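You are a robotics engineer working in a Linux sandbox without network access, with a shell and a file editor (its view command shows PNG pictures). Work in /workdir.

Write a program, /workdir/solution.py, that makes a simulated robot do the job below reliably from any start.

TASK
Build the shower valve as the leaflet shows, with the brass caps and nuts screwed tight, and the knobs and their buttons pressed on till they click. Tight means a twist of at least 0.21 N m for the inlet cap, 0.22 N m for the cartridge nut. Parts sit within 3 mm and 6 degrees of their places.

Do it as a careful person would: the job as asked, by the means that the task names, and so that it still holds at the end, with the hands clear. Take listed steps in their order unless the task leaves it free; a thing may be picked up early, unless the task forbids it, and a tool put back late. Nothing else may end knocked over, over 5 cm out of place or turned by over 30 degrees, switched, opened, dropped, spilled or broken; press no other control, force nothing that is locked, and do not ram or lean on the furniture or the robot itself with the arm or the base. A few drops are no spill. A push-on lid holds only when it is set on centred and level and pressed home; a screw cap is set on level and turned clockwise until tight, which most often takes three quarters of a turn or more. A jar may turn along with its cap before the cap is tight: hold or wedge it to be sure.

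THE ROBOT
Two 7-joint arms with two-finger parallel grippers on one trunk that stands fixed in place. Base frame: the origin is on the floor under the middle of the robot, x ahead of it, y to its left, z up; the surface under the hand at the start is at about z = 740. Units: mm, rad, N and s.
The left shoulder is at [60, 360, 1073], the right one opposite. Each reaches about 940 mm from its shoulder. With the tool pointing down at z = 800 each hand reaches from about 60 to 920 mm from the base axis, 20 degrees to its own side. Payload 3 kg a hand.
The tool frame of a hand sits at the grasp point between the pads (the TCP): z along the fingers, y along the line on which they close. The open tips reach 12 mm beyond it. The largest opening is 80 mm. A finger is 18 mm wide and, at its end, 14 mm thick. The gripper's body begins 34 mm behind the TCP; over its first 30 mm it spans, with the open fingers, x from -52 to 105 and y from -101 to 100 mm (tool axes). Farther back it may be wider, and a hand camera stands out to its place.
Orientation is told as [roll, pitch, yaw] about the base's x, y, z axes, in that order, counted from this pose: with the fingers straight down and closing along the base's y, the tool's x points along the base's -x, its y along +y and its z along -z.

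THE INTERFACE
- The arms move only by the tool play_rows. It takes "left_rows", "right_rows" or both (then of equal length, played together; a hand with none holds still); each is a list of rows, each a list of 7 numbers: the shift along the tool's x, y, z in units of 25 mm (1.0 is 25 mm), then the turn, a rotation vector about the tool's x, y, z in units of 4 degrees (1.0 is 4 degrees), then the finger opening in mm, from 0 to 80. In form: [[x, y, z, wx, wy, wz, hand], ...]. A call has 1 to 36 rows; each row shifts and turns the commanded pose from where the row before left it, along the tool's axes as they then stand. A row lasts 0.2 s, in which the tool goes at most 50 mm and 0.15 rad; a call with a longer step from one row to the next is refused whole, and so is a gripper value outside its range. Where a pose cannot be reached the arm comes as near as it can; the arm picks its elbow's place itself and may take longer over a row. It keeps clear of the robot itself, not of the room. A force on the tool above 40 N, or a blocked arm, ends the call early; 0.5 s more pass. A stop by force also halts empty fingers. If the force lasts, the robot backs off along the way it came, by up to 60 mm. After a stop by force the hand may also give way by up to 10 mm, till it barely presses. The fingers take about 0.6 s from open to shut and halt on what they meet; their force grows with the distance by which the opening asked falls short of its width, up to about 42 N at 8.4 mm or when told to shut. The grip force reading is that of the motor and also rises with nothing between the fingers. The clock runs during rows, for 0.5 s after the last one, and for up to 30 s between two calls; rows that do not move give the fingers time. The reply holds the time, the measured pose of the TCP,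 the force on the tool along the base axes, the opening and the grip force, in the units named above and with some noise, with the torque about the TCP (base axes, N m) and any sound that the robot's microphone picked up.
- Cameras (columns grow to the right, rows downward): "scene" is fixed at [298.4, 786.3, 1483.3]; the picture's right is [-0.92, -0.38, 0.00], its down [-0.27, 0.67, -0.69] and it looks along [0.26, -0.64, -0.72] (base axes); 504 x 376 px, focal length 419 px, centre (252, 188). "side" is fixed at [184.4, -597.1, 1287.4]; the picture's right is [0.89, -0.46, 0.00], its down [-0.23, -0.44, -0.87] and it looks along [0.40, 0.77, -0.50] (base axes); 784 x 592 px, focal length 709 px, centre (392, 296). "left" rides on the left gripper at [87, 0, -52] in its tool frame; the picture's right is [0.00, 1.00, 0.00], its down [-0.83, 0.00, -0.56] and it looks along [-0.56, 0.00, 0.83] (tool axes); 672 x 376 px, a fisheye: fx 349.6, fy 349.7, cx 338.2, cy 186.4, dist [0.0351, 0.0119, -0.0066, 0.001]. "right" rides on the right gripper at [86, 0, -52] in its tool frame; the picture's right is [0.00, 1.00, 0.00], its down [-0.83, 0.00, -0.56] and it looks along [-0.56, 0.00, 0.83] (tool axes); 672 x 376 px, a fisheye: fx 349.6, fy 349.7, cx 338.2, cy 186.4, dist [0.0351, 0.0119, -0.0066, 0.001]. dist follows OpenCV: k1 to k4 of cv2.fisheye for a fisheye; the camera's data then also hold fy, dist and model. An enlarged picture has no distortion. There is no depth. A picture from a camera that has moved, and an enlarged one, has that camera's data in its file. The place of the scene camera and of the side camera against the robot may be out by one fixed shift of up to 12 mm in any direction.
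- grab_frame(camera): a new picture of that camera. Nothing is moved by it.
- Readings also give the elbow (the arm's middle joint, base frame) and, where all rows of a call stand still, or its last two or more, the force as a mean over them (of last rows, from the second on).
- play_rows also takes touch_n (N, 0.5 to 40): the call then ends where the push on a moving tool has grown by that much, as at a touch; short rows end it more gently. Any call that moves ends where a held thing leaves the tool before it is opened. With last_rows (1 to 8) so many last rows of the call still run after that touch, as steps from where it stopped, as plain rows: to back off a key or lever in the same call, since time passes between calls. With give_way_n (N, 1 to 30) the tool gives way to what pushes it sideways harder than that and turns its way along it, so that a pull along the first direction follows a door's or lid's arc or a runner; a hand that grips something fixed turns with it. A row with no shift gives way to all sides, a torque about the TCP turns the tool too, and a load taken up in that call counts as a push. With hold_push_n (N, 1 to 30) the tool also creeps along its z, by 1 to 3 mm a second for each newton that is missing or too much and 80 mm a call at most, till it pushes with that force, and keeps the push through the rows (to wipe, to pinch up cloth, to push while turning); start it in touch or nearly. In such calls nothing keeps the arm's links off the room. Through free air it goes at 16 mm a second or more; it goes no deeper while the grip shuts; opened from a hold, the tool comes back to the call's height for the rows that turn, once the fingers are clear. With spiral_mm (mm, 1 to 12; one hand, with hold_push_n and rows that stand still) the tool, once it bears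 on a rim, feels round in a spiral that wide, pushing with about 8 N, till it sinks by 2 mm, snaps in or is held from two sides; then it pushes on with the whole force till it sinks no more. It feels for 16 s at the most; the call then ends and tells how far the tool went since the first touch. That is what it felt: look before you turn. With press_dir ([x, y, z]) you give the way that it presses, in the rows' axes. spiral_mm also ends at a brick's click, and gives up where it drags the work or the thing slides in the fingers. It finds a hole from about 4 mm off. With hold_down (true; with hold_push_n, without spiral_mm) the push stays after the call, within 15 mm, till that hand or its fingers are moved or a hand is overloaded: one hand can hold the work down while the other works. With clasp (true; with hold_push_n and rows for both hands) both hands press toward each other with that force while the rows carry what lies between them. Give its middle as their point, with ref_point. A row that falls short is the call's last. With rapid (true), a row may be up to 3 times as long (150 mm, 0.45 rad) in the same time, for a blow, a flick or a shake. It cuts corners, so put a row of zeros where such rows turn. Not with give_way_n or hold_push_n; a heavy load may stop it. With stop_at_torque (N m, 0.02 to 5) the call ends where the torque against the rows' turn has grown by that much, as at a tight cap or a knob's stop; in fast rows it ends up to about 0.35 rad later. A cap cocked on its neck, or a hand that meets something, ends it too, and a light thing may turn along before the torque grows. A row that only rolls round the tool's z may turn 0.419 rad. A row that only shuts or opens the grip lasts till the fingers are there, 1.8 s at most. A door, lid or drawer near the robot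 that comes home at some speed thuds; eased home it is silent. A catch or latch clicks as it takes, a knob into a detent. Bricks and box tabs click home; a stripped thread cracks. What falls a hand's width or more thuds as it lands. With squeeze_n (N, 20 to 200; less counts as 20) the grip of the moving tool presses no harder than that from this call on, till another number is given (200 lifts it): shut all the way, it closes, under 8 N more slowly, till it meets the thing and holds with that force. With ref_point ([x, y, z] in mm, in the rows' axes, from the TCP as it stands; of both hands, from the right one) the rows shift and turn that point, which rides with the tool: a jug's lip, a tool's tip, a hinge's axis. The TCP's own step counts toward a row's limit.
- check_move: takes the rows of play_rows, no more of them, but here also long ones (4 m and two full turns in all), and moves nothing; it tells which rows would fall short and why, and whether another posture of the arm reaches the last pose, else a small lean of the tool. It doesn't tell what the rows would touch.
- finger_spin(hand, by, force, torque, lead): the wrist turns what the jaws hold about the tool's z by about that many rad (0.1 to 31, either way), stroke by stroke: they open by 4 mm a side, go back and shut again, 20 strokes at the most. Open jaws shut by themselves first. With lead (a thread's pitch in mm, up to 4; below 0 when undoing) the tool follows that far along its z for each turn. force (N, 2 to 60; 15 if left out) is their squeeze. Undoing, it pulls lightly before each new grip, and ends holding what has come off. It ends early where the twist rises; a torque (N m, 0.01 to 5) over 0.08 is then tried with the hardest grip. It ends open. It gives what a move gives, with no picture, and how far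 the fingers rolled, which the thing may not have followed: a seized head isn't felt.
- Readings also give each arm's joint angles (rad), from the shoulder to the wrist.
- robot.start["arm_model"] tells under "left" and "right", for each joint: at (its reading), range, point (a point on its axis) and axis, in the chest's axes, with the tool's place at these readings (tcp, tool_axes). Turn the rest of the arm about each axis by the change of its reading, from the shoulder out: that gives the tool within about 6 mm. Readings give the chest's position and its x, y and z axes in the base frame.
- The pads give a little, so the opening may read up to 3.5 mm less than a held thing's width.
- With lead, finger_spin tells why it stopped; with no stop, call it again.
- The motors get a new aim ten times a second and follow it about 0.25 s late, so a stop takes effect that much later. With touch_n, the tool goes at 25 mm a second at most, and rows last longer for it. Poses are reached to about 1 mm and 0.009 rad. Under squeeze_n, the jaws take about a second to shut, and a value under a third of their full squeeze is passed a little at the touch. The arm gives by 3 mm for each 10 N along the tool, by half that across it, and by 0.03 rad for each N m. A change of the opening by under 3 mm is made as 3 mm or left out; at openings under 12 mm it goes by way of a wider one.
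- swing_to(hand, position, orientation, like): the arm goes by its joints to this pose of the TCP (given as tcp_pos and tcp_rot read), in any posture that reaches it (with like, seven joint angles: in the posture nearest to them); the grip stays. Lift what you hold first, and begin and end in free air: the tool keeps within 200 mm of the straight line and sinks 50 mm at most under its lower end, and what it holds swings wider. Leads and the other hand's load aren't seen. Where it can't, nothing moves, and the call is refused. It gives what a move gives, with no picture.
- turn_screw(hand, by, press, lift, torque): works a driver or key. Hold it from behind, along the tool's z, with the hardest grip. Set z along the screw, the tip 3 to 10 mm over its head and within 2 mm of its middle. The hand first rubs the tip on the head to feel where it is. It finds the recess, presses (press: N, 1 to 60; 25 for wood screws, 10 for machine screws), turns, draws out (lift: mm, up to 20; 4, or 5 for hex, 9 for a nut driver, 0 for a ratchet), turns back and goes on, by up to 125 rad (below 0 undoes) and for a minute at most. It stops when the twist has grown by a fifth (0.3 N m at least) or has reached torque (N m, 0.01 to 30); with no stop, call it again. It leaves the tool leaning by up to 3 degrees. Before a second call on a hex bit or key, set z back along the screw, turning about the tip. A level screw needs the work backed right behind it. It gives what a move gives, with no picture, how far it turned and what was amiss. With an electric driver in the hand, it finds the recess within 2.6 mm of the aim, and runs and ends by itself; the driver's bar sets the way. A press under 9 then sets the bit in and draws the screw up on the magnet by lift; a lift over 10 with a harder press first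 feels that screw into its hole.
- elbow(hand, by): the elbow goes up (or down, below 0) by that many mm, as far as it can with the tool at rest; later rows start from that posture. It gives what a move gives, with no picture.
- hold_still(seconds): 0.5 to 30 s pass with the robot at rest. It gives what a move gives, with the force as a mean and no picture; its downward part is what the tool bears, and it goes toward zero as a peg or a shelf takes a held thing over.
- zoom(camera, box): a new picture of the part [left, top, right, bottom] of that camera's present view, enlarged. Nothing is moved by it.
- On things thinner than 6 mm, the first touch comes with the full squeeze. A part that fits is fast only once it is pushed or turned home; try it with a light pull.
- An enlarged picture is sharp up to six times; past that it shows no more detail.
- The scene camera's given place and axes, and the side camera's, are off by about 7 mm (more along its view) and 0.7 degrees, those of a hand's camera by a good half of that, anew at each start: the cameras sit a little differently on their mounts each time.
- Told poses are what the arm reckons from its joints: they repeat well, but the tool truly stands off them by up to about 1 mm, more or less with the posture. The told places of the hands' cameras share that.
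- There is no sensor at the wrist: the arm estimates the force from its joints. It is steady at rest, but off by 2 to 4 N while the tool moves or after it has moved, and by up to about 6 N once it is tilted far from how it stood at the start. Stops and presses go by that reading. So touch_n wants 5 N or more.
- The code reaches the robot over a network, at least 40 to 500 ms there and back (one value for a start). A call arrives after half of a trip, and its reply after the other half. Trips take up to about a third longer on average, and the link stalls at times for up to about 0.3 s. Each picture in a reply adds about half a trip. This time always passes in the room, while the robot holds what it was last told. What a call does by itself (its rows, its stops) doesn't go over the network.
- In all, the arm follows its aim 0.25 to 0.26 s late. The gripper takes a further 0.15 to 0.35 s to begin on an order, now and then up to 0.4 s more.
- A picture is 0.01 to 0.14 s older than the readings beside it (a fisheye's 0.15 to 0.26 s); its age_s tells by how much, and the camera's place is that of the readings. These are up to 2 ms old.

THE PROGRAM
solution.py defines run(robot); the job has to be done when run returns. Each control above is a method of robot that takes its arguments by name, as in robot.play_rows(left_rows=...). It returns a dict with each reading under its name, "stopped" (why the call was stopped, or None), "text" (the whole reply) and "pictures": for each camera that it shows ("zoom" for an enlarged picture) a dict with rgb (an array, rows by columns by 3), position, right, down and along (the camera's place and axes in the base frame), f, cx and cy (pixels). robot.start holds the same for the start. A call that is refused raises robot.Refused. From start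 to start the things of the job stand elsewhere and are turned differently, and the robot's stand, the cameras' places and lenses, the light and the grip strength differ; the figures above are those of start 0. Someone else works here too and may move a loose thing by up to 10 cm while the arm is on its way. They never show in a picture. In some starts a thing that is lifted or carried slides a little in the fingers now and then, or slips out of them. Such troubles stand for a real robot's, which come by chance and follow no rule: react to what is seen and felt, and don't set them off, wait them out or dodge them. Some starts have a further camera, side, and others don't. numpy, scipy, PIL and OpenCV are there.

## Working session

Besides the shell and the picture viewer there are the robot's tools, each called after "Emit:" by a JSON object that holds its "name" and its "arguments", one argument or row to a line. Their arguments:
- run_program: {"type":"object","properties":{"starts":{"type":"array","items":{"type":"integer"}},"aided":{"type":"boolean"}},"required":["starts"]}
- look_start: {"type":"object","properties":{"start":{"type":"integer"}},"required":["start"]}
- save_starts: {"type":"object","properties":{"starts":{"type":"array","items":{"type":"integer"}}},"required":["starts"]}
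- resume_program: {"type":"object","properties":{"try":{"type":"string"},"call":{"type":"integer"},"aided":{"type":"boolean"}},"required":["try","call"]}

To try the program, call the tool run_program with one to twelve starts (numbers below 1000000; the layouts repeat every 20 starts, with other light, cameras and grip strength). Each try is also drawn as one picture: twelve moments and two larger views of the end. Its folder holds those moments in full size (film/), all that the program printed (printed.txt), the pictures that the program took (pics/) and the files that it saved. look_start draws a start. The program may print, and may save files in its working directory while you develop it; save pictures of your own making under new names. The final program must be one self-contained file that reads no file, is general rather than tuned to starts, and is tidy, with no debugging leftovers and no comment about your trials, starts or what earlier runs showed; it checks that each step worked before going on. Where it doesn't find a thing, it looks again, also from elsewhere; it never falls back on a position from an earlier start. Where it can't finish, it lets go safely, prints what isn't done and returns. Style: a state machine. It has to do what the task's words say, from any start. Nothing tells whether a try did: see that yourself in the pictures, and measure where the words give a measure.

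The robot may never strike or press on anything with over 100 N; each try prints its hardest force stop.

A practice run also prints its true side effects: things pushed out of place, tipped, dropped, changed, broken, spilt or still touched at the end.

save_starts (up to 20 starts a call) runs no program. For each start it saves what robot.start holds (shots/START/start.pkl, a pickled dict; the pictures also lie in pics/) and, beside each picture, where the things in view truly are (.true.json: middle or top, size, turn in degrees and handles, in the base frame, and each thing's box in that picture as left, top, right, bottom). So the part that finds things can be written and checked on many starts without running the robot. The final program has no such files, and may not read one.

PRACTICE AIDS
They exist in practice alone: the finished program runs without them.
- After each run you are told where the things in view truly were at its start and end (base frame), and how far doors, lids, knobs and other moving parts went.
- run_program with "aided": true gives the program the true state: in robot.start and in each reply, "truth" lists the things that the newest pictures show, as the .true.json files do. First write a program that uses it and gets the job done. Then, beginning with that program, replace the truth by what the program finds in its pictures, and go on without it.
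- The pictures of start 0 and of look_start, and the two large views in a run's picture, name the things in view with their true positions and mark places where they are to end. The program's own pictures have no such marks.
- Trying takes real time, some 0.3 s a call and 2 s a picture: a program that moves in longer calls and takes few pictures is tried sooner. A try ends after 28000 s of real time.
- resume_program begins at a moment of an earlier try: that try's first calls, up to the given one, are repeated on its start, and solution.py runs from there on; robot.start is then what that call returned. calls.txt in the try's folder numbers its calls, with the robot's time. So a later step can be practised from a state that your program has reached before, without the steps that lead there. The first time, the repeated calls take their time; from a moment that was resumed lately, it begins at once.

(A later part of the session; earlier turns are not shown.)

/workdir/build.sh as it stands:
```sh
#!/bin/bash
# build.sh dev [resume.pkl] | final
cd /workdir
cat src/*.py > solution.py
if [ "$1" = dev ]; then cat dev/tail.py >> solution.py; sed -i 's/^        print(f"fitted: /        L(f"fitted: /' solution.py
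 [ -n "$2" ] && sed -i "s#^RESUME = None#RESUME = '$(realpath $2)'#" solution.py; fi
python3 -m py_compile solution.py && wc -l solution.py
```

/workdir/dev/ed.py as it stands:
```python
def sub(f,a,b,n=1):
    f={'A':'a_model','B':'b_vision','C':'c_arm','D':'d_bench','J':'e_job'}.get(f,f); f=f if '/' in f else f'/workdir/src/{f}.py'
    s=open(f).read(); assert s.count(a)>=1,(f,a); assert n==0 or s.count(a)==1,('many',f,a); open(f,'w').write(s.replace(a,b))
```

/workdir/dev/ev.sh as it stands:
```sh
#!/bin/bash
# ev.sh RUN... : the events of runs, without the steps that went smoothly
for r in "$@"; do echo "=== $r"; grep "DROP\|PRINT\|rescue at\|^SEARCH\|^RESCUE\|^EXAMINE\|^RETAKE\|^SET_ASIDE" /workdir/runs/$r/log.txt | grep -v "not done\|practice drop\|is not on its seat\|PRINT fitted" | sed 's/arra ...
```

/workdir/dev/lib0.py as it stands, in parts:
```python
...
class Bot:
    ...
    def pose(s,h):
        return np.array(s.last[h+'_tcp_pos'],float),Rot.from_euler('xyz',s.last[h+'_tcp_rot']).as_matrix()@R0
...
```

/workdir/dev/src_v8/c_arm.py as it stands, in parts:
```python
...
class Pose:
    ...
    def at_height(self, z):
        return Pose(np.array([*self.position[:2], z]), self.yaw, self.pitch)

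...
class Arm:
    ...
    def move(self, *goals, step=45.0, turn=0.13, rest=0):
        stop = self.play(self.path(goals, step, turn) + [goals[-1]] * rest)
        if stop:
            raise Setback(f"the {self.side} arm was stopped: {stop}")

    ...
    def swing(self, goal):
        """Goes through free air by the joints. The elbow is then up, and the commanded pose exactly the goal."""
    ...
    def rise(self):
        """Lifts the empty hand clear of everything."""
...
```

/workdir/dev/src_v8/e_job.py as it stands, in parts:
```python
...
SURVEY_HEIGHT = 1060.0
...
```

Emit:
{"name": "run_program", "arguments": {
  "starts": [68,69,70,71,72,73],
  "aided": false
}}

```text
start 68: the program ran to its end; ended at 1351 s after 809 calls; force stops 0; side effects: none; picture: runs/049_start68/film.png
truly, at the start (base frame, mm): check valve middle [455.0, -44.0, 750.0], turned -67.0 degrees; gauze strainer middle [656.0, 12.0, 747.0], turned 61.0 degrees; check valve middle [665.0, -256.0, 750.0], turned 132.0 degrees; gauze strainer middle [555.0, -305.0, 747.0], turned 102.0 degrees; thermostat cartridge middle [399.0, -22.0, 772.0], turned 129.0 degrees; chrome sleeve middle [518.0, 173.0, 760.0], turned 14.0 degrees; flow cartridge middle [470.0, 97.0, 772.0], turned 129.0 degrees; chrome sleeve middle [690.0, -121.0, 760.0], turned -27.0 degrees; trim plate middle [715.0, 150.0, 754.0], turned -90.0 degrees; stop ring middle [498.0, -226.0, 745.0], turned -67.0 degrees; inlet cap middle [435.0, 223.0, 753.0], turned -157.0 degrees; inlet cap middle [432.0, -213.0, 753.0], turned -90.0 degrees; cartridge nut middle [595.0, 211.0, 748.0], turned -91.0 degrees; black knob middle [633.0, 403.0, 753.0], turned 11.0 degrees; red knob button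 middle [766.0, -21.0, 748.0], turned -38.0 degrees; cartridge nut middle [779.0, -264.0, 748.0], turned -73.0 degrees
truly, at the end (base frame, mm): check valve middle [580.0, -148.0, 790.0], turned 21.0 degrees; gauze strainer middle [580.0, -149.0, 799.0], turned -46.0 degrees; check valve middle [581.0, 48.0, 790.0], turned 131.0 degrees; gauze strainer middle [581.0, 48.0, 799.0], turned 100.0 degrees; thermostat cartridge middle [581.0, -14.0, 804.0], turned 119.0 degrees; chrome sleeve middle [580.0, -86.0, 800.0], turned 14.0 degrees; flow cartridge middle [580.0, -86.0, 804.0], turned 118.0 degrees; chrome sleeve middle [581.0, -14.0, 800.0], turned -87.0 degrees; trim plate middle [580.0, -51.0, 813.0], turned -90.0 degrees; stop ring middle [581.0, -13.0, 825.0], turned -51.0 degrees; inlet cap middle [580.0, 48.0, 796.0], turned -150.0 degrees; inlet cap middle [580.0, -148.0, 796.0], turned -80.0 degrees; cartridge nut middle [580.0, -14.0, 794.0], turned -92.0 degrees; black knob middle [580.0, -14.0, 834.0], turned 11.0 degrees; red knob button middle [580.0, -14.0, 848.0], turned 6.0 degrees; cartridge nut middle [580.0, -86.0, 794.0], turned -4.0 degrees
[158] fitted: check valve on HOT
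[169] PICK: the fingers did not find the check valve
[209] fitted: check valve on COLD
[234] fitted: gauze strainer on HOT
[255] fitted: gauze strainer on COLD
[316] fitted: inlet cap on HOT
[376] fitted: inlet cap on COLD
[403] fitted: thermostat cartridge on TEMP
[430] fitted: flow cartridge on FLOW
[494] fitted: cartridge nut on TEMP
[575] fitted: cartridge nut on FLOW
[596] fitted: chrome sleeve on TEMP
[617] fitted: chrome sleeve on FLOW
[642] fitted: trim plate on MIDDLE
[667] fitted: stop ring on TEMP
[696] fitted: black knob on TEMP
[725] fitted: chrome knob on FLOW
[763] fitted: red knob button on TEMP
[807] fitted: blue knob button on FLOW
fitted 18 calls 809 clock 1351.0

start 69: the program ran to its end; ended at 1369 s after 819 calls; force stops 0; side effects: none; picture: runs/049_start69/film.png
truly, at the start (base frame, mm): check valve middle [494.0, 139.0, 750.0], turned -20.0 degrees; gauze strainer middle [412.0, 119.0, 747.0], turned 168.0 degrees; check valve middle [409.0, -349.0, 750.0], turned -140.0 degrees; gauze strainer middle [445.0, -414.0, 747.0], turned -34.0 degrees; thermostat cartridge middle [733.0, -172.0, 772.0], turned -69.0 degrees; chrome sleeve middle [585.0, 301.0, 760.0], turned 51.0 degrees; flow cartridge middle [474.0, 284.0, 772.0], turned 113.0 degrees; chrome sleeve middle [577.0, -354.0, 760.0], turned 65.0 degrees; trim plate middle [715.0, 200.0, 754.0], turned -90.0 degrees; stop ring middle [640.0, -203.0, 745.0], turned 61.0 degrees; inlet cap middle [550.0, 380.0, 753.0], turned 79.0 degrees; inlet cap middle [515.0, -183.0, 753.0], turned -92.0 degrees; cartridge nut middle [478.0, 36.0, 748.0], turned 171.0 degrees; black knob middle [494.0, 358.0, 753.0], turned -175.0 degrees; red knob button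 middle [502.0, -246.0, 748.0], turned -128.0 degrees; cartridge nut middle [411.0, -30.0, 748.0], turned 34.0 degrees
truly, at the end (base frame, mm): check valve middle [580.0, 98.0, 790.0], turned -65.0 degrees; gauze strainer middle [580.0, 98.0, 799.0], turned 167.0 degrees; check valve middle [581.0, -98.0, 790.0], turned -93.0 degrees; gauze strainer middle [580.0, -98.0, 799.0], turned -37.0 degrees; thermostat cartridge middle [580.0, 36.0, 804.0], turned -107.0 degrees; chrome sleeve middle [581.0, 36.0, 800.0], turned 51.0 degrees; flow cartridge middle [580.0, -36.0, 804.0], turned 129.0 degrees; chrome sleeve middle [581.0, -36.0, 800.0], turned 66.0 degrees; trim plate middle [581.0, -1.0, 813.0], turned -90.0 degrees; stop ring middle [581.0, 36.0, 825.0], turned 57.0 degrees; inlet cap middle [580.0, 98.0, 796.0], turned 94.0 degrees; inlet cap middle [580.0, -98.0, 796.0], turned -75.0 degrees; cartridge nut middle [580.0, 36.0, 794.0], turned -137.0 degrees; black knob middle [580.0, 36.0, 834.0], turned -175.0 degrees; red knob button middle [580.0, 36.0, 848.0], turned -128.0 degrees; cartridge nut middle [580.0, -36.0, 794.0], turned 111.0 degrees
[154] fitted: check valve on HOT
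[168] PICK: the fingers did not find the check valve
[201] fitted: check valve on COLD
[228] fitted: gauze strainer on HOT
[252] fitted: gauze strainer on COLD
[315] fitted: inlet cap on HOT
[378] fitted: inlet cap on COLD
[407] fitted: thermostat cartridge on TEMP
[440] fitted: flow cartridge on FLOW
[528] fitted: cartridge nut on TEMP
[606] fitted: cartridge nut on FLOW
[627] fitted: chrome sleeve on TEMP
[651] fitted: chrome sleeve on FLOW
[675] fitted: trim plate on MIDDLE
[700] fitted: stop ring on TEMP
[730] fitted: black knob on TEMP
[756] fitted: chrome knob on FLOW
[786] fitted: red knob button on TEMP
[817] fitted: blue knob button on FLOW
fitted 18 calls 819 clock 1369.0

start 70: the program ran to its end; ended at 1438 s after 778 calls; force stops 0; side effects: none; picture: runs/049_start70/film.png
truly, at the start (base frame, mm): check valve middle [444.0, 44.0, 750.0], turned -39.0 degrees; gauze strainer middle [588.0, 193.0, 747.0], turned -50.0 degrees; check valve middle [731.0, -32.0, 750.0], turned 87.0 degrees; gauze strainer middle [460.0, -164.0, 747.0], turned 43.0 degrees; thermostat cartridge middle [642.0, -473.0, 772.0], turned -165.0 degrees; chrome sleeve middle [389.0, 314.0, 760.0], turned -8.0 degrees; flow cartridge middle [444.0, 119.0, 772.0], turned 97.0 degrees; chrome sleeve middle [621.0, -118.0, 760.0], turned 51.0 degrees; trim plate middle [665.0, 200.0, 754.0], turned -90.0 degrees; stop ring middle [537.0, -257.0, 745.0], turned -82.0 degrees; inlet cap middle [468.0, 372.0, 753.0], turned 27.0 degrees; inlet cap middle [393.0, 59.0, 753.0], turned -62.0 degrees; cartridge nut middle [441.0, 498.0, 748.0], turned -48.0 degrees; black knob middle [541.0, 360.0, 753.0], turned -55.0 degrees; red knob button middle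 [430.0, -260.0, 748.0], turned -117.0 degrees; cartridge nut middle [699.0, -177.0, 748.0], turned -162.0 degrees
truly, at the end (base frame, mm): check valve middle [530.0, -98.0, 790.0], turned 21.0 degrees; gauze strainer middle [530.0, 98.0, 799.0], turned 10.0 degrees; check valve middle [530.0, 99.0, 790.0], turned 12.0 degrees; gauze strainer middle [530.0, -98.0, 799.0], turned 75.0 degrees; thermostat cartridge middle [530.0, 36.0, 804.0], turned -169.0 degrees; chrome sleeve middle [530.0, -37.0, 800.0], turned -8.0 degrees; flow cartridge middle [530.0, -36.0, 804.0], turned 31.0 degrees; chrome sleeve middle [530.0, 36.0, 800.0], turned -7.0 degrees; trim plate middle [530.0, 0.0, 813.0], turned -90.0 degrees; stop ring middle [530.0, 36.0, 825.0], turned -81.0 degrees; inlet cap middle [530.0, -98.0, 796.0], turned 44.0 degrees; inlet cap middle [530.0, 98.0, 796.0], turned -42.0 degrees; cartridge nut middle [530.0, -36.0, 794.0], turned -45.0 degrees; black knob middle [530.0, 36.0, 834.0], turned -55.0 degrees; red knob button middle [530.0, 36.0, 848.0], turned -118.0 degrees; cartridge nut middle [530.0, 36.0, 794.0], turned 39.0 degrees
[157] fitted: check valve on HOT
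[193] fitted: check valve on COLD
[217] fitted: gauze strainer on HOT
[241] fitted: gauze strainer on COLD
[303] fitted: inlet cap on HOT
[377] fitted: inlet cap on COLD
[408] fitted: thermostat cartridge on TEMP
[435] fitted: flow cartridge on FLOW
[497] fitted: cartridge nut on TEMP
[562] fitted: cartridge nut on FLOW
[587] fitted: chrome sleeve on TEMP
[608] fitted: chrome sleeve on FLOW
[633] fitted: trim plate on MIDDLE
[659] fitted: stop ring on TEMP
[689] fitted: black knob on TEMP
[720] fitted: chrome knob on FLOW
[746] fitted: red knob button on TEMP
[776] fitted: blue knob button on FLOW
fitted 18 calls 778 clock 1437.5

start 71: the program ran to its end; ended at 1664 s after 891 calls; force stops 0; side effects: none; picture: runs/049_start71/film.png
truly, at the start (base frame, mm): check valve middle [403.0, 172.0, 750.0], turned 122.0 degrees; gauze strainer middle [410.0, -162.0, 747.0], turned 31.0 degrees; check valve middle [414.0, -260.0, 750.0], turned 91.0 degrees; gauze strainer middle [589.0, -268.0, 747.0], turned -33.0 degrees; thermostat cartridge middle [575.0, -352.0, 772.0], turned -46.0 degrees; chrome sleeve middle [526.0, 148.0, 760.0], turned 121.0 degrees; flow cartridge middle [428.0, 275.0, 772.0], turned -85.0 degrees; chrome sleeve middle [490.0, -444.0, 760.0], turned -38.0 degrees; trim plate middle [715.0, 150.0, 754.0], turned -90.0 degrees; stop ring middle [646.0, -385.0, 745.0], turned 12.0 degrees; inlet cap middle [630.0, 206.0, 753.0], turned -69.0 degrees; inlet cap middle [482.0, -61.0, 753.0], turned -138.0 degrees; cartridge nut middle [511.0, 351.0, 748.0], turned -52.0 degrees; black knob middle [676.0, -50.0, 753.0], turned 78.0 degrees; red knob button middle [396.0, -483.0, 748.0], turned 95.0 degrees;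 cartridge nut middle [729.0, -135.0, 748.0], turned -8.0 degrees
truly, at the end (base frame, mm): check valve middle [580.0, 47.0, 790.0], turned 107.0 degrees; gauze strainer middle [581.0, 47.0, 799.0], turned 52.0 degrees; check valve middle [580.0, -148.0, 790.0], turned 91.0 degrees; gauze strainer middle [580.0, -148.0, 799.0], turned -64.0 degrees; thermostat cartridge middle [580.0, -14.0, 804.0], turned -60.0 degrees; chrome sleeve middle [581.0, -14.0, 800.0], turned 119.0 degrees; flow cartridge middle [580.0, -86.0, 804.0], turned -15.0 degrees; chrome sleeve middle [580.0, -87.0, 800.0], turned -39.0 degrees; trim plate middle [581.0, -51.0, 813.0], turned -90.0 degrees; stop ring middle [581.0, -14.0, 825.0], turned 12.0 degrees; inlet cap middle [580.0, -148.0, 796.0], turned -60.0 degrees; inlet cap middle [580.0, 48.0, 796.0], turned -105.0 degrees; cartridge nut middle [580.0, -86.0, 794.0], turned -54.0 degrees; black knob middle [580.0, -14.0, 834.0], turned -12.0 degrees; red knob button middle [580.0, -14.0, 848.0], turned 96.0 degrees; cartridge nut middle [580.0, -14.0, 794.0], turned -177.0 degrees
[155] fitted: check valve on HOT
[183] fitted: check valve on COLD
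[198] PICK: the fingers did not find the gauze strainer
[227] CARRY: the right arm was stopped: stopped in row 8 (right hand): the held thing left the tool; the commanded pose is now the measured one
[260] fitted: gauze strainer on HOT
[281] fitted: gauze strainer on COLD
[354] fitted: inlet cap on HOT
[431] fitted: inlet cap on COLD
[461] fitted: thermostat cartridge on TEMP
[473] CARRY: the right arm was stopped: stopped in row 18 (right hand): the held thing left the tool; the commanded pose is now the measured one
[514] fitted: flow cartridge on FLOW
[529] CARRY: the cartridge nut has slid in the fingers
[622] fitted: cartridge nut on TEMP
[690] fitted: cartridge nut on FLOW
[711] fitted: chrome sleeve on TEMP
[735] fitted: chrome sleeve on FLOW
[760] fitted: trim plate on MIDDLE
[784] fitted: stop ring on TEMP
[810] fitted: black knob on TEMP
[836] fitted: chrome knob on FLOW
[863] fitted: red knob button on TEMP
[889] fitted: blue knob button on FLOW
fitted 18 calls 891 clock 1663.4

start 72: the program ran to its end; ended at 1535 s after 904 calls; force stops 0; side effects: none; picture: runs/049_start72/film.png
truly, at the start (base frame, mm): check valve middle [643.0, 250.0, 750.0], turned 56.0 degrees; gauze strainer middle [537.0, 119.0, 747.0], turned 10.0 degrees; check valve middle [363.0, -25.0, 750.0], turned 93.0 degrees; gauze strainer middle [395.0, -156.0, 747.0], turned -88.0 degrees; thermostat cartridge middle [333.0, -70.0, 772.0], turned 64.0 degrees; chrome sleeve middle [368.0, 146.0, 760.0], turned -161.0 degrees; flow cartridge middle [332.0, 14.0, 772.0], turned 3.0 degrees; chrome sleeve middle [354.0, -295.0, 760.0], turned -59.0 degrees; trim plate middle [615.0, 100.0, 754.0], turned -90.0 degrees; stop ring middle [566.0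, -295.0, 745.0], turned -83.0 degrees; inlet cap middle [391.0, 75.0, 753.0], turned -115.0 degrees; inlet cap middle [662.0, -403.0, 753.0], turned -110.0 degrees; cartridge nut middle [480.0, 108.0, 748.0], turned -133.0 degrees; black knob middle [373.0, 267.0, 753.0], turned -99.0 degrees; red knob button middle [475.0, -525.0, 748.0], turned 15.0 degrees; cartridge nut middle [567.0, -486.0, 748.0], turned -178.0 degrees
truly, at the end (base frame, mm): check valve middle [481.0, -2.0, 790.0], turned 40.0 degrees; gauze strainer middle [481.0, -2.0, 799.0], turned 70.0 degrees; check valve middle [480.0, -198.0, 790.0], turned 91.0 degrees; gauze strainer middle [480.0, -198.0, 799.0], turned 16.0 degrees; thermostat cartridge middle [480.0, -65.0, 804.0], turned 79.0 degrees; chrome sleeve middle [480.0, -64.0, 800.0], turned -94.0 degrees; flow cartridge middle [480.0, -136.0, 804.0], turned 12.0 degrees; chrome sleeve middle [481.0, -136.0, 800.0], turned -59.0 degrees; trim plate middle [481.0, -101.0, 813.0], turned -90.0 degrees; stop ring middle [481.0, -65.0, 825.0], turned -84.0 degrees; inlet cap middle [480.0, -2.0, 796.0], turned 28.0 degrees; inlet cap middle [480.0, -198.0, 796.0], turned -72.0 degrees; cartridge nut middle [480.0, -64.0, 794.0], turned -134.0 degrees; black knob middle [480.0, -64.0, 834.0], turned -99.0 degrees; red knob button middle [480.0, -64.0, 848.0], turned 14.0 degrees; cartridge nut middle [480.0, -136.0, 794.0], turned -111.0 degrees
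[157] fitted: check valve on HOT
[169] SET_ASIDE: the right arm was stopped: stopped in row 9 (right hand): the held thing left the tool; the commanded pose is now the measured one
[201] RESCUE: the fingers did not find the check valve
[265] fitted: check valve on COLD
[288] fitted: gauze strainer on HOT
[310] fitted: gauze strainer on COLD
[370] fitted: inlet cap on HOT
[442] fitted: inlet cap on COLD
[474] fitted: thermostat cartridge on TEMP
[507] fitted: flow cartridge on FLOW
[584] fitted: cartridge nut on TEMP
[675] fitted: cartridge nut on FLOW
[687] CARRY: the right arm was stopped: stopped in row 13 (right hand): the held thing left the tool; the commanded pose is now the measured one
[721] fitted: chrome sleeve on TEMP
[746] fitted: chrome sleeve on FLOW
[767] fitted: trim plate on MIDDLE
[792] fitted: stop ring on TEMP
[818] fitted: black knob on TEMP
[844] fitted: chrome knob on FLOW
[871] fitted: red knob button on TEMP
[902] fitted: blue knob button on FLOW
fitted 18 calls 904 clock 1534.8

start 73: the program ran to its end; ended at 1231 s after 735 calls; force stops 0; side effects: none; picture: runs/049_start73/film.png
truly, at the start (base frame, mm): check valve middle [624.0, 459.0, 750.0], turned -163.0 degrees; gauze strainer middle [518.0, 366.0, 747.0], turned 54.0 degrees; check valve middle [469.0, 49.0, 750.0], turned -82.0 degrees; gauze strainer middle [493.0, -286.0, 747.0], turned 43.0 degrees; thermostat cartridge middle [697.0, 83.0, 772.0], turned 173.0 degrees; chrome sleeve middle [497.0, 288.0, 760.0], turned 45.0 degrees; flow cartridge middle [566.0, 538.0, 772.0], turned -4.0 degrees; chrome sleeve middle [543.0, -204.0, 760.0], turned 38.0 degrees; trim plate middle [715.0, 300.0, 754.0], turned -90.0 degrees; stop ring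 middle [523.0, -109.0, 745.0], turned -32.0 degrees; inlet cap middle [621.0, 294.0, 753.0], turned -109.0 degrees; inlet cap middle [442.0, -202.0, 753.0], turned -171.0 degrees; cartridge nut middle [502.0, 137.0, 748.0], turned -14.0 degrees; black knob middle [424.0, -6.0, 753.0], turned -159.0 degrees; red knob button middle [583.0, -302.0, 748.0], turned -174.0 degrees; cartridge nut middle [671.0, -240.0, 748.0], turned 53.0 degrees
truly, at the end (base frame, mm): check valve middle [581.0, 2.0, 790.0], turned -168.0 degrees; gauze strainer middle [580.0, 197.0, 799.0], turned 53.0 degrees; check valve middle [580.0, 198.0, 790.0], turned -127.0 degrees; gauze strainer middle [581.0, 2.0, 799.0], turned 42.0 degrees; thermostat cartridge middle [581.0, 136.0, 804.0], turned 177.0 degrees; chrome sleeve middle [581.0, 136.0, 800.0], turned 43.0 degrees; flow cartridge middle [580.0, 64.0, 804.0], turned -12.0 degrees; chrome sleeve middle [580.0, 64.0, 800.0], turned 38.0 degrees; trim plate middle [581.0, 100.0, 813.0], turned -90.0 degrees; stop ring middle [581.0, 136.0, 825.0], turned -47.0 degrees; inlet cap middle [580.0, 198.0, 796.0], turned -54.0 degrees; inlet cap middle [580.0, 2.0, 796.0], turned -135.0 degrees; cartridge nut middle [580.0, 136.0, 794.0], turned 63.0 degrees; black knob middle [580.0, 136.0, 834.0], turned -159.0 degrees; red knob button middle [580.0, 136.0, 848.0], turned -173.0 degrees; cartridge nut middle [580.0, 64.0, 794.0], turned 98.0 degrees
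[153] fitted: check valve on HOT
[177] fitted: check valve on COLD
[198] fitted: gauze strainer on HOT
[224] fitted: gauze strainer on COLD
[286] fitted: inlet cap on HOT
[346] fitted: inlet cap on COLD
[373] fitted: thermostat cartridge on TEMP
[400] fitted: flow cartridge on FLOW
[460] fitted: cartridge nut on TEMP
[525] fitted: cartridge nut on FLOW
[549] fitted: chrome sleeve on TEMP
[574] fitted: chrome sleeve on FLOW
[599] fitted: trim plate on MIDDLE
[620] fitted: stop ring on TEMP
[647] fitted: black knob on TEMP
[678] fitted: chrome knob on FLOW
[704] fitted: red knob button on TEMP
[733] fitted: blue knob button on FLOW
fitted 18 calls 735 clock 1230.8
```

View /workdir/runs/049_start72/film.png

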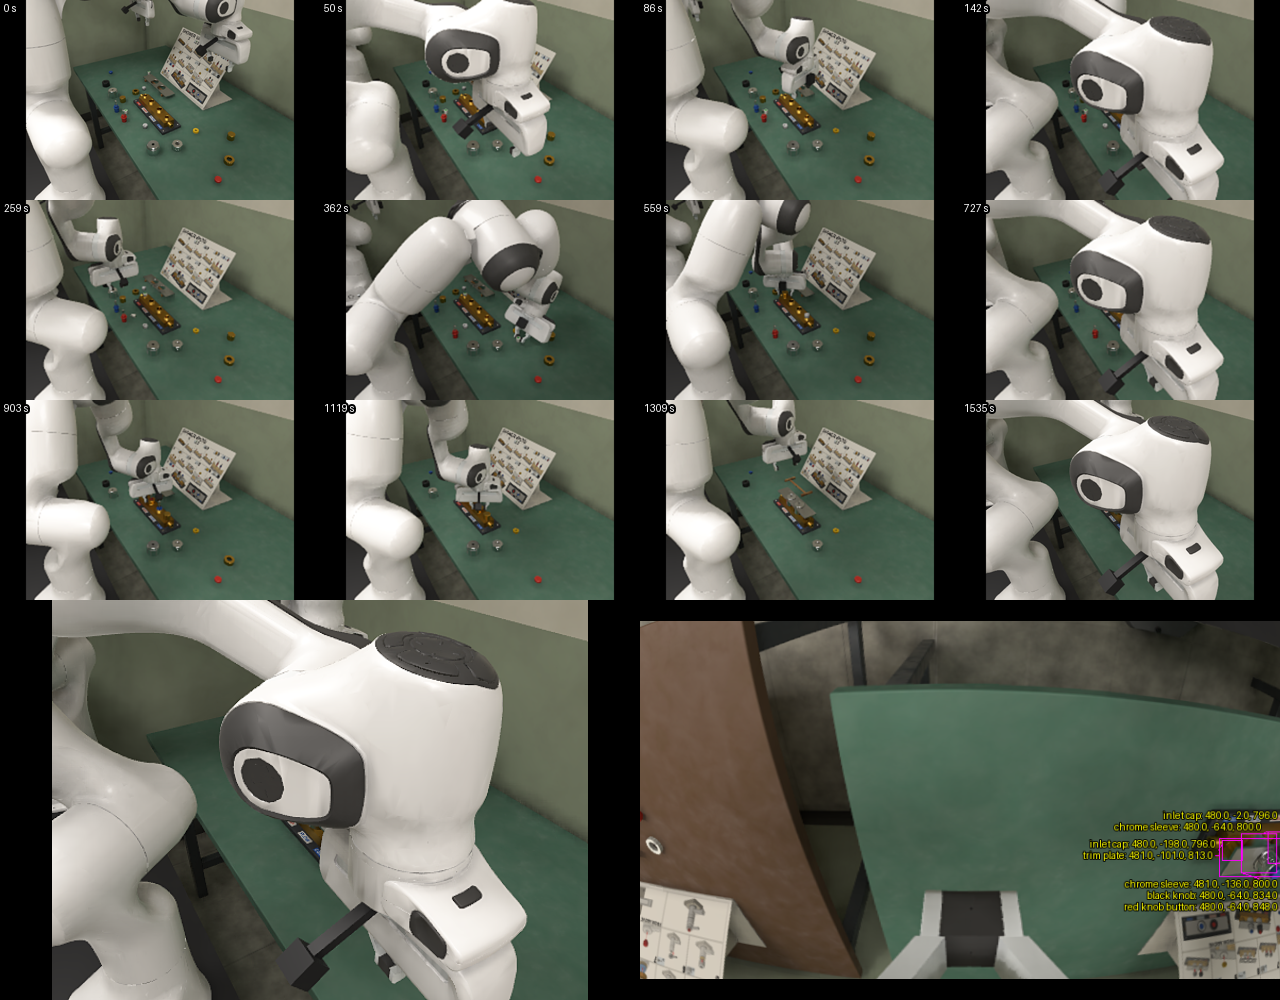

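```bash
cd /workdir; dev/ev.sh 049_start72; cat dev/lg.sh; dev/lg.sh 049_start72 157 250 190; ls runs/049_start72/film
```

```text
=== 049_start72
set_aside@167 SET_ASIDE: right arm was stopped: stopped in row 9 (right hand): held thing left tool | near@171 examine@183 examine@185 examine@185 set_aside@191 rescue@197 RESCUE: fingers did not find check valve | near@202 examine@215 examine@217 examine@217 set_aside@224 set_aside@236 CARRY: right arm was stopped: stopped in row 13 (right hand): held thing left tool | near@689 examine@702 examine@704 examine@704 examine@704 
#!/bin/bash
# lg.sh RUN from to [width]
awk -v a=$2 -v b=$3 '/^  [0-9]+ /{n=$1} n>=a&&n<=b' /workdir/runs/$1/log.txt | grep -v "^  [0-9]* zoom" | sed "s/array(//g; s/  */ /g; s/play_ //; s/{'position[^}]*}//; s/ {} / /; s/\([0-9]\.[0-9][0-9][0-9]\)[0-9]*/\1/g; s/'//g; s/ t=[0-9.]*//; s/, /,/g" | cut -c1-${4:-210}
 157 swing l n=0  p=[480.6,-1.8,915.2] r=[0.004,-0.004,-1.573] F=[-0.1,-1.1,-0.6] Tz=0.0 w=0.0 g=30.9 q=[0.7,0.2,-0.0,2.2,0.0,0.7,-0.9] 
PRINT fitted: check valve on HOT
CHOOSE 1 call 157
 158 l n=1 p=[480.5,-2.0,915.3] r=[0.004,-0.004,-1.573] F=[-0.1,-1.2,-0.6] Tz=0.0 w=0.0 g=30.5 q=[0.7,0.2,-0.0,2.2,0.0,0.7,-0.9] 
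 159 swing l n=0  p=[249.5,640.0,1050.1] r=[0.002,0.0,-0.002] F=[-0.7,-1.1,-0.8] Tz=-0.05 w=0.0 g=30.2 q=[-0.9,-0.6,-0.0,2.7,-0.0,1.1,-1.0] 
 160 swing r n=0  p=[600.1,-299.3,1049.5] r=[-0.005,0.005,0.002] F=[-0.6,1.0,0.1] Tz=-0.02 w=80.0 g=0.0 q=[0.0,0.0,0.1,2.1,-0.0,1.0,0.1] 
 check valve right [363. -24.8 740. ] yaw 0.00 pitch 0.55 gap 7 cpu 0.8
PICK 1 call 161
 162 r n=13 p=[403.9,-24.5,893.6] r=[-0.002,0.002,0.0] F=[-0.3,0.6,-0.7] Tz=0.14 w=29.4 g=0.0 q=[0.3,0.1,0.4,2.5,-0.1,0.6,0.8] 
 163 swing r n=0  p=[404.1,-25.0,893.2] r=[-0.002,0.002,0.0] F=[0.1,1.5,0.8] Tz=-0.03 w=29.4 g=0.1 q=[0.7,0.1,0.0,2.5,-0.0,0.6,0.8] 
 recognise check valve ([362.66,-24.91,740. ]),np.float64(0.0),0.0) truth-found None
 165 r n=7 p=[366.4,-24.8,831.8] r=[-0.004,0.55,0.002] F=[-0.6,0.8,-0.7] Tz=0.14 w=29.4 g=0.0 q=[0.7,0.4,0.0,2.2,0.4,1.0,0.4] 
 166 r n=18 {touch_n: 8.0} p=[366.0,-24.7,762.8] r=[-0.003,0.548,0.002] F=[0.4,0.1,-0.3] Tz=0.2 w=29.4 g=0.1 q=[0.7,0.5,0.1,2.2,0.4,0.9,0.4] 
 167 r n=1 {squeeze_n: 200} p=[365.9,-24.7,762.7] r=[-0.003,0.548,0.002] F=[0.4,0.2,0.1] Tz=0.21 w=14.7 g=43.9 q=[0.7,0.5,0.1,2.2,0.4,0.9,0.4] 
SET_ASIDE 1 call 167
 169 r n=23 p=[379.0,-58.1,805.2] r=[0.003,0.546,0.888] F=[-1.3,2.0,-1.9] Tz=0.12 w=0.0 g=30.5 q=[0.7,0.4,0.1,2.2,-0.1,1.1,-0.0] row 9 (right hand): the held thing left the tool 
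PRINT SET_ASIDE: the right arm was stopped: stopped in row 9 (right hand): the held thing left the tool; the commanded pose is now the measured one
RECOVER 1 call 169
 170 r n=5 p=[379.2,-58.0,914.5] r=[0.003,0.546,0.888] F=[0.2,1.6,-0.9] Tz=0.22 w=0.0 g=31.3 q=[0.7,0.2,0.1,2.2,-0.1,1.3,-0.1] 
 171 swing r n=0  p=[600.2,-299.9,1050.0] r=[-0.004,0.003,0.002] F=[-1.3,2.1,0.3] Tz=-0.17 w=0.0 g=30.9 q=[0.3,0.0,-0.2,2.1,0.0,1.0,0.1] 
CHOOSE 1 call 171
SEARCH_NEAR 1 call 171
 173 r n=14 p=[270.5,-58.2,1059.6] r=[-0.004,0.003,0.002] F=[0.2,0.8,-0.1] Tz=0.03 w=0.0 g=30.6 q=[0.7,-0.6,0.3,2.6,0.2,1.1,0.8] 
 176 r n=7 p=[339.3,1.5,1059.8] r=[0.002,0.0,0.004] F=[-0.5,0.8,1.3] Tz=-0.14 w=0.0 g=30.9 q=[0.6,-0.3,0.3,2.4,0.1,1.0,0.8] 
 179 r n=7 p=[429.4,-58.1,1059.8] r=[0.002,0.0,0.004] F=[0.4,1.9,-0.2] Tz=-0.04 w=0.0 g=31.2 q=[0.5,-0.2,0.2,2.3,0.0,1.0,0.7] 
 182 r n=7 p=[339.0,-118.0,1060.0] r=[0.002,0.0,0.004] F=[-0.1,1.8,0.0] Tz=-0.17 w=0.0 g=31.1 q=[0.5,-0.6,0.2,2.6,0.1,1.1,0.6] 
 loose missing [check valve] [(trim plat,[615.,101.])),(cartridge,[ 566.,-486.])),(inlet cap,[ 661.,-402.])),(chrome sl,[ 354.,-295.])),(chrome kn,[ 443.,-329.])),(chrome sl,[368.,147.])),(r
 suspects [(check val,[382.,-68.])),(check val,[ 260.,-290.])),(check val,[758.,242.]))]
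CHOOSE 1 call 183
EXAMINE 1 call 183
 184 r n=11 p=[394.5,-57.3,891.2] r=[0.004,-0.002,0.726] F=[-1.2,1.8,0.3] Tz=0.04 w=0.0 g=30.4 q=[0.6,0.0,0.1,2.6,-0.0,0.5,0.0] 
 recognise check valve ([382.28,-66.49,740. ]),np.float64(-0.99),1.6) truth-found None
CHOOSE 1 call 185
EXAMINE 1 call 185
CHOOSE 1 call 185
EXAMINE 1 call 185
CHOOSE 1 call 185
 thermostat cartridge right [332. -70.6 740. ] yaw 1.57 pitch 0.00 gap 15 cpu 0.9
PICK 1 call 186
 187 r n=12 p=[331.8,-29.0,904.8] r=[0.0,0.002,1.571] F=[0.6,1.0,1.0] Tz=0.0 w=31.9 g=0.1 q=[0.7,-0.1,0.2,2.6,0.0,0.6,-0.7] 
 recognise thermostat cartridge ([332.38,-70.43,740. ]),np.float64(0.0),0.0) truth-found None
 189 r n=3 p=[332.6,-70.6,851.0] r=[-0.002,0.002,1.571] F=[0.2,1.7,0.8] Tz=0.09 w=31.9 g=0.1 q=[0.7,0.0,0.2,2.7,-0.0,0.4,-0.7] 
 190 r n=18 {touch_n: 8.0} p=[332.4,-70.7,780.9] r=[0.0,0.002,1.571] F=[-0.8,1.3,-1.4] Tz=0.01 w=31.9 g=0.0 q=[0.7,0.3,0.1,2.7,-0.1,0.2,-0.7] 
 191 r n=1 {squeeze_n: 200} p=[332.4,-70.7,781.0] r=[0.0,0.002,1.571] F=[-1.0,1.4,-1.3] Tz=0.01 w=16.4 g=43.8 q=[0.7,0.3,0.1,2.7,-0.1,0.2,-0.7] 
SET_ASIDE 1 call 191
 193 r n=14 p=[330.1,-188.3,797.1] r=[-0.003,0.0,1.768] F=[-1.3,1.5,-0.6] Tz=-0.1 w=16.4 g=44.3 q=[0.4,0.1,0.1,2.9,-0.1,0.1,-1.1] 
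 194 r n=20 {touch_n: 8.0} p=[330.7,-188.2,781.0] r=[-0.003,0.0,1.768] F=[0.3,0.6,1.4] Tz=0.07 w=16.4 g=43.6 q=[0.5,0.2,0.0,2.9,-0.2,0.0,-1.1] row 10 (right hand): TOUCH 
 195 r n=1 p=[330.6,-188.1,781.0] r=[-0.004,0.0,1.779] F=[1.6,1.9,2.3] Tz=0.08 w=36.3 g=0.0 q=[0.5,0.2,0.0,2.9,-0.2,0.0,-1.1] 
 196 r n=6 p=[329.9,-188.6,914.8] r=[-0.004,0.002,1.779] F=[0.0,1.3,0.3] Tz=-0.08 w=36.3 g=0.0 q=[0.4,-0.4,0.2,3.0,0.1,0.6,-1.3] 
 197 swing r n=0  p=[330.0,-188.4,915.2] r=[-0.004,0.002,1.779] F=[1.1,1.3,1.3] Tz=-0.14 w=36.3 g=0.0 q=[0.6,-0.4,0.0,3.0,-0.0,0.6,-1.2] 
CHOOSE 1 call 197
RESCUE 1 call 197
 198 r n=21 p=[382.4,-66.2,915.0] r=[-0.002,0.0,-0.523] F=[-1.4,1.7,0.9] Tz=0.06 w=39.5 g=0.1 q=[0.3,-0.1,0.5,2.6,0.0,0.6,1.2] 
 199 r n=35 {touch_n: 8.0} p=[382.4,-66.1,754.0] r=[-0.002,0.0,-0.523] F=[-0.8,1.9,2.0] Tz=0.04 w=39.5 g=0.1 q=[0.5,0.4,0.2,2.5,-0.4,0.2,1.6] 
 200 r n=1 {squeeze_n: 24} p=[382.4,-66.2,753.8] r=[-0.002,0.0,-0.523] F=[-0.6,2.1,2.0] Tz=0.04 w=0.0 g=33.7 q=[0.5,0.4,0.2,2.5,-0.4,0.2,1.6] 
 201 r n=1 p=[382.4,-66.2,753.8] r=[-0.002,0.0,-0.523] F=[-0.7,2.0,2.0] Tz=0.03 w=16.0 g=0.1 q=[0.5,0.4,0.2,2.5,-0.4,0.2,1.6] 
PRINT RESCUE: the fingers did not find the check valve
RECOVER 1 call 201
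 202 r n=7 p=[381.9,-66.8,915.3] r=[-0.002,0.002,-0.523] F=[-0.4,1.5,0.9] Tz=-0.11 w=16.0 g=0.1 q=[0.3,-0.1,0.4,2.6,0.1,0.6,1.2] 
CHOOSE 1 call 202
SEARCH_NEAR 1 call 202
 204 r n=9 p=[270.1,-66.1,1059.9] r=[-0.004,0.0,-0.003] F=[0.3,0.9,0.2] Tz=-0.11 w=16.0 g=0.1 q=[0.5,-0.6,0.4,2.6,0.2,1.1,0.8] 
 205 swing r n=0  p=[269.7,-66.1,1060.1] r=[-0.004,-0.002,0.005] F=[-0.6,1.5,0.5] Tz=0.07 w=16.0 g=0.0 q=[0.9,-0.6,0.0,2.7,0.0,1.1,0.9] 
 208 r n=7 p=[342.4,-6.6,1059.3] r=[-0.004,0.0,0.005] F=[-0.3,1.8,1.2] Tz=-0.06 w=16.0 g=0.0 q=[0.9,-0.3,0.0,2.4,0.0,1.0,0.9] 
 211 r n=7 p=[432.5,-66.9,1059.8] r=[-0.004,0.0,0.005] F=[-0.4,0.7,0.5] Tz=-0.05 w=16.0 g=0.0 q=[0.8,-0.2,-0.1,2.3,-0.0,1.0,0.7] 
 214 r n=7 p=[342.7,-126.4,1059.8] r=[-0.004,0.0,0.003] F=[0.4,2.1,-0.7] Tz=-0.12 w=16.0 g=0.2 q=[0.8,-0.6,-0.1,2.6,-0.1,1.1,0.7] 
 loose missing [check valve] [(trim plat,[615.,101.])),(cartridge,[ 566.,-486.])),(inlet cap,[ 661.,-402.])),(chrome sl,[ 354.,-295.])),(chrome kn,[ 443.,-329.])),(chrome sl,[368.,147.])),(r
 suspects [(check val,[ 338.,-128.])),(check val,[ 262.,-300.])),(check val,[ 686.,-190.]))]
CHOOSE 1 call 215
EXAMINE 1 call 215
 216 r n=11 p=[351.1,-117.6,890.4] r=[0.0,-0.002,0.684] F=[0.1,1.6,0.4] Tz=-0.07 w=16.0 g=0.1 q=[0.9,-0.1,-0.2,2.8,-0.1,0.5,0.1] 
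 recognise check valve ([ 338.21,-125.69,740. ]),np.float64(-1.29),1.6) truth-found None
CHOOSE 1 call 217
EXAMINE 1 call 217
CHOOSE 1 call 217
EXAMINE 1 call 217
CHOOSE 1 call 217
 check valve right [ 338.21 -125.69 740. ] yaw 1.85 pitch 0.26 gap 13 cpu 0.1
PICK 1 call 218
 219 r n=14 p=[333.5,-110.1,890.4] r=[-0.002,0.004,1.847] F=[-1.0,1.9,0.0] Tz=0.02 w=30.0 g=0.0 q=[1.1,-0.2,-0.4,2.8,-0.2,0.5,-1.0] 
 220 swing r n=0  p=[333.8,-109.4,891.2] r=[-0.002,0.002,1.845] F=[-0.5,1.5,1.0] Tz=-0.06 w=30.0 g=0.1 q=[0.7,-0.2,0.0,2.8,-0.0,0.5,-1.1] 
 recognise check valve ([ 337.68,-125.3 ,740. ]),np.float64(-1.29),1.6) truth-found None
 222 r n=5 p=[337.0,-123.5,826.0] r=[0.003,0.259,1.855] F=[-0.2,1.5,1.5] Tz=0.07 w=30.0 g=0.0 q=[0.6,0.1,0.1,2.7,-0.5,0.5,-0.6] 
 223 r n=18 {touch_n: 8.0} p=[337.6,-123.6,754.9] r=[-0.003,0.262,1.854] F=[0.2,3.1,1.5] Tz=0.12 w=30.0 g=0.1 q=[0.7,0.3,0.0,2.7,-0.8,0.3,-0.4] 
 224 r n=1 {squeeze_n: 200} p=[337.6,-123.5,755.2] r=[-0.003,0.262,1.854] F=[0.2,2.4,1.4] Tz=0.11 w=14.7 g=44.6 q=[0.7,0.3,0.0,2.7,-0.8,0.3,-0.4] 
SET_ASIDE 1 call 224
 226 r n=21 p=[525.8,-355.2,770.8] r=[-0.004,0.26,2.045] F=[-1.3,0.6,0.9] Tz=0.07 w=14.7 g=44.2 q=[0.2,0.4,-0.2,2.5,-0.9,0.2,-1.2] 
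 227 r n=20 {touch_n: 8.0} p=[526.0,-354.8,754.5] r=[-0.004,0.26,2.045] F=[-0.3,1.1,0.7] Tz=-0.03 w=14.7 g=43.7 q=[0.2,0.5,-0.2,2.4,-0.9,0.2,-1.2] row 11 (right hand): TOUCH 
 228 r n=1 p=[526.0,-354.8,754.5] r=[-0.004,0.26,2.045] F=[-0.2,1.0,0.7] Tz=-0.02 w=33.6 g=0.1 q=[0.2,0.5,-0.2,2.4,-0.9,0.2,-1.2] 
 229 r n=7 p=[525.6,-354.1,915.0] r=[-0.002,0.258,2.045] F=[0.8,1.8,0.4] Tz=-0.24 w=33.6 g=0.1 q=[0.0,-0.0,-0.0,2.6,-0.5,0.5,-1.6] 
 230 swing r n=0  p=[525.7,-354.1,915.0] r=[-0.004,0.26,2.045] F=[0.6,2.1,0.7] Tz=-0.24 w=33.6 g=0.0 q=[0.0,-0.0,-0.0,2.6,-0.5,0.5,-1.6] 
CHOOSE 1 call 230
 check valve right [ 526. -356. 740.] yaw -1.09 pitch 0.90 gap 12 cpu 0.1
PICK 1 call 231
 232 r n=29 p=[533.9,-370.9,890.5] r=[0.002,0.0,-1.093] F=[-0.4,0.9,0.3] Tz=-0.05 w=29.6 g=0.1 q=[0.1,0.1,-0.1,2.5,0.0,0.6,1.1] 
 recognise check valve ([ 524.12,-358.6 ,740. ]),np.float64(-1.1),1.6) truth-found None
 234 r n=9 p=[527.0,-363.9,826.0] r=[0.003,0.903,-1.094] F=[1.0,0.3,1.0] Tz=0.03 w=29.6 g=0.0 q=[-0.2,0.5,-0.0,2.1,0.7,1.3,0.4] 
 235 r n=18 {touch_n: 8.0} p=[526.9,-363.7,756.1] r=[0.002,0.9,-1.096] F=[-0.3,-0.4,0.7] Tz=0.02 w=29.6 g=0.0 q=[-0.2,0.7,-0.0,2.0,0.7,1.2,0.3] 
 236 r n=1 {squeeze_n: 200} p=[526.9,-363.6,756.2] r=[0.002,0.9,-1.096] F=[-0.3,-0.5,0.8] Tz=0.01 w=14.7 g=43.8 q=[-0.2,0.7,-0.0,2.0,0.7,1.2,0.3] 
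SET_ASIDE 1 call 236
 238 r n=36 p=[527.2,-363.6,776.1] r=[-0.004,-0.504,3.062] F=[1.2,0.3,-1.4] Tz=0.06 w=14.7 g=44.5 q=[-0.7,0.7,0.7,2.1,-0.5,1.1,-2.8] 
 239 r n=7 p=[534.1,-354.5,773.4] r=[0.002,-0.581,-2.99] F=[0.1,0.6,0.0] Tz=-0.04 w=14.7 g=43.6 q=[-0.6,0.8,0.7,2.0,-0.5,1.2,-2.9] 
 240 r n=20 {touch_n: 8.0} p=[534.6,-354.3,757.4] r=[0.002,-0.581,-2.99] F=[-0.1,0.7,-0.1] Tz=0.14 w=14.7 g=44.2 q=[-0.6,0.8,0.7,2.0,-0.6,1.2,-2.9] row 11 (right hand): TOUCH 
 241 r n=1 p=[534.6,-354.4,757.4] r=[0.002,-0.581,-2.99] F=[-0.1,0.7,-0.5] Tz=0.16 w=33.6 g=0.2 q=[-0.6,0.8,0.7,2.0,-0.6,1.2,-2.9] 
 242 r n=7 p=[533.8,-354.5,914.1] r=[0.002,-0.579,-2.99] F=[0.7,0.7,-0.1] Tz=-0.04 w=33.6 g=0.2 q=[-0.7,0.5,0.8,2.0,-0.4,1.4,-3.0] 
 243 swing r n=0  p=[600.1,-300.2,1050.1] r=[0.002,0.002,0.0] F=[-0.2,1.2,1.5] Tz=-0.14 w=33.6 g=0.0 q=[-0.2,0.0,0.3,2.1,0.0,1.0,0.1] 
CHOOSE 1 call 243
 check valve right [ 526. -356. 740.] yaw 1.47 pitch 0.00 gap 25 cpu 0.8
SIGHT 1 call 244
 245 r n=17 p=[479.6,-211.8,1042.2] r=[0.0,0.0,1.569] F=[0.4,0.8,1.9] Tz=0.04 w=80.0 g=0.2 q=[0.1,-0.3,0.3,2.4,0.1,1.0,-1.3] 
 247 r n=8 p=[479.1,-156.3,922.8] r=[0.0,0.0,1.569] F=[0.5,0.5,0.8] Tz=-0.01 w=80.0 g=0.0 q=[0.1,0.0,0.4,2.5,0.0,0.6,-1.1] 
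 248 swing r n=0  p=[479.2,-156.4,922.9] r=[0.0,0.0,1.569] F=[0.5,0.7,0.9] Tz=0.0 w=80.0 g=0.1 q=[0.1,0.0,0.4,2.5,0.0,0.6,-1.1] 
 match [-0.58 0. 0. ] 0.966
PICK 1 call 249
 250 r n=9 p=[530.1,-315.1,893.3] r=[0.0,0.0,1.47] F=[1.2,1.2,1.0] Tz=0.02 w=29.6 g=0.1 q=[-0.1,0.1,0.2,2.5,-0.0,0.6,-1.4] 
00_0s.png
01_50s.png
02_86s.png
03_142s.png
04_259s.png
05_362s.png
06_559s.png
07_727s.png
08_903s.png
09_1119s.png
10_1309s.png
11_1535s.png
```

```bash
cd /workdir/dev; python3 - <<'E'
from ed import sub
sub('J',"""        arm.rise()
        arm.move(arm.pose.at_height(SURVEY_HEIGHT))
""","""        arm.rise()
        arm.swing(arm.home)
""")
E
cd ..; ./build.sh dev
```

```text
1857 solution.py
```

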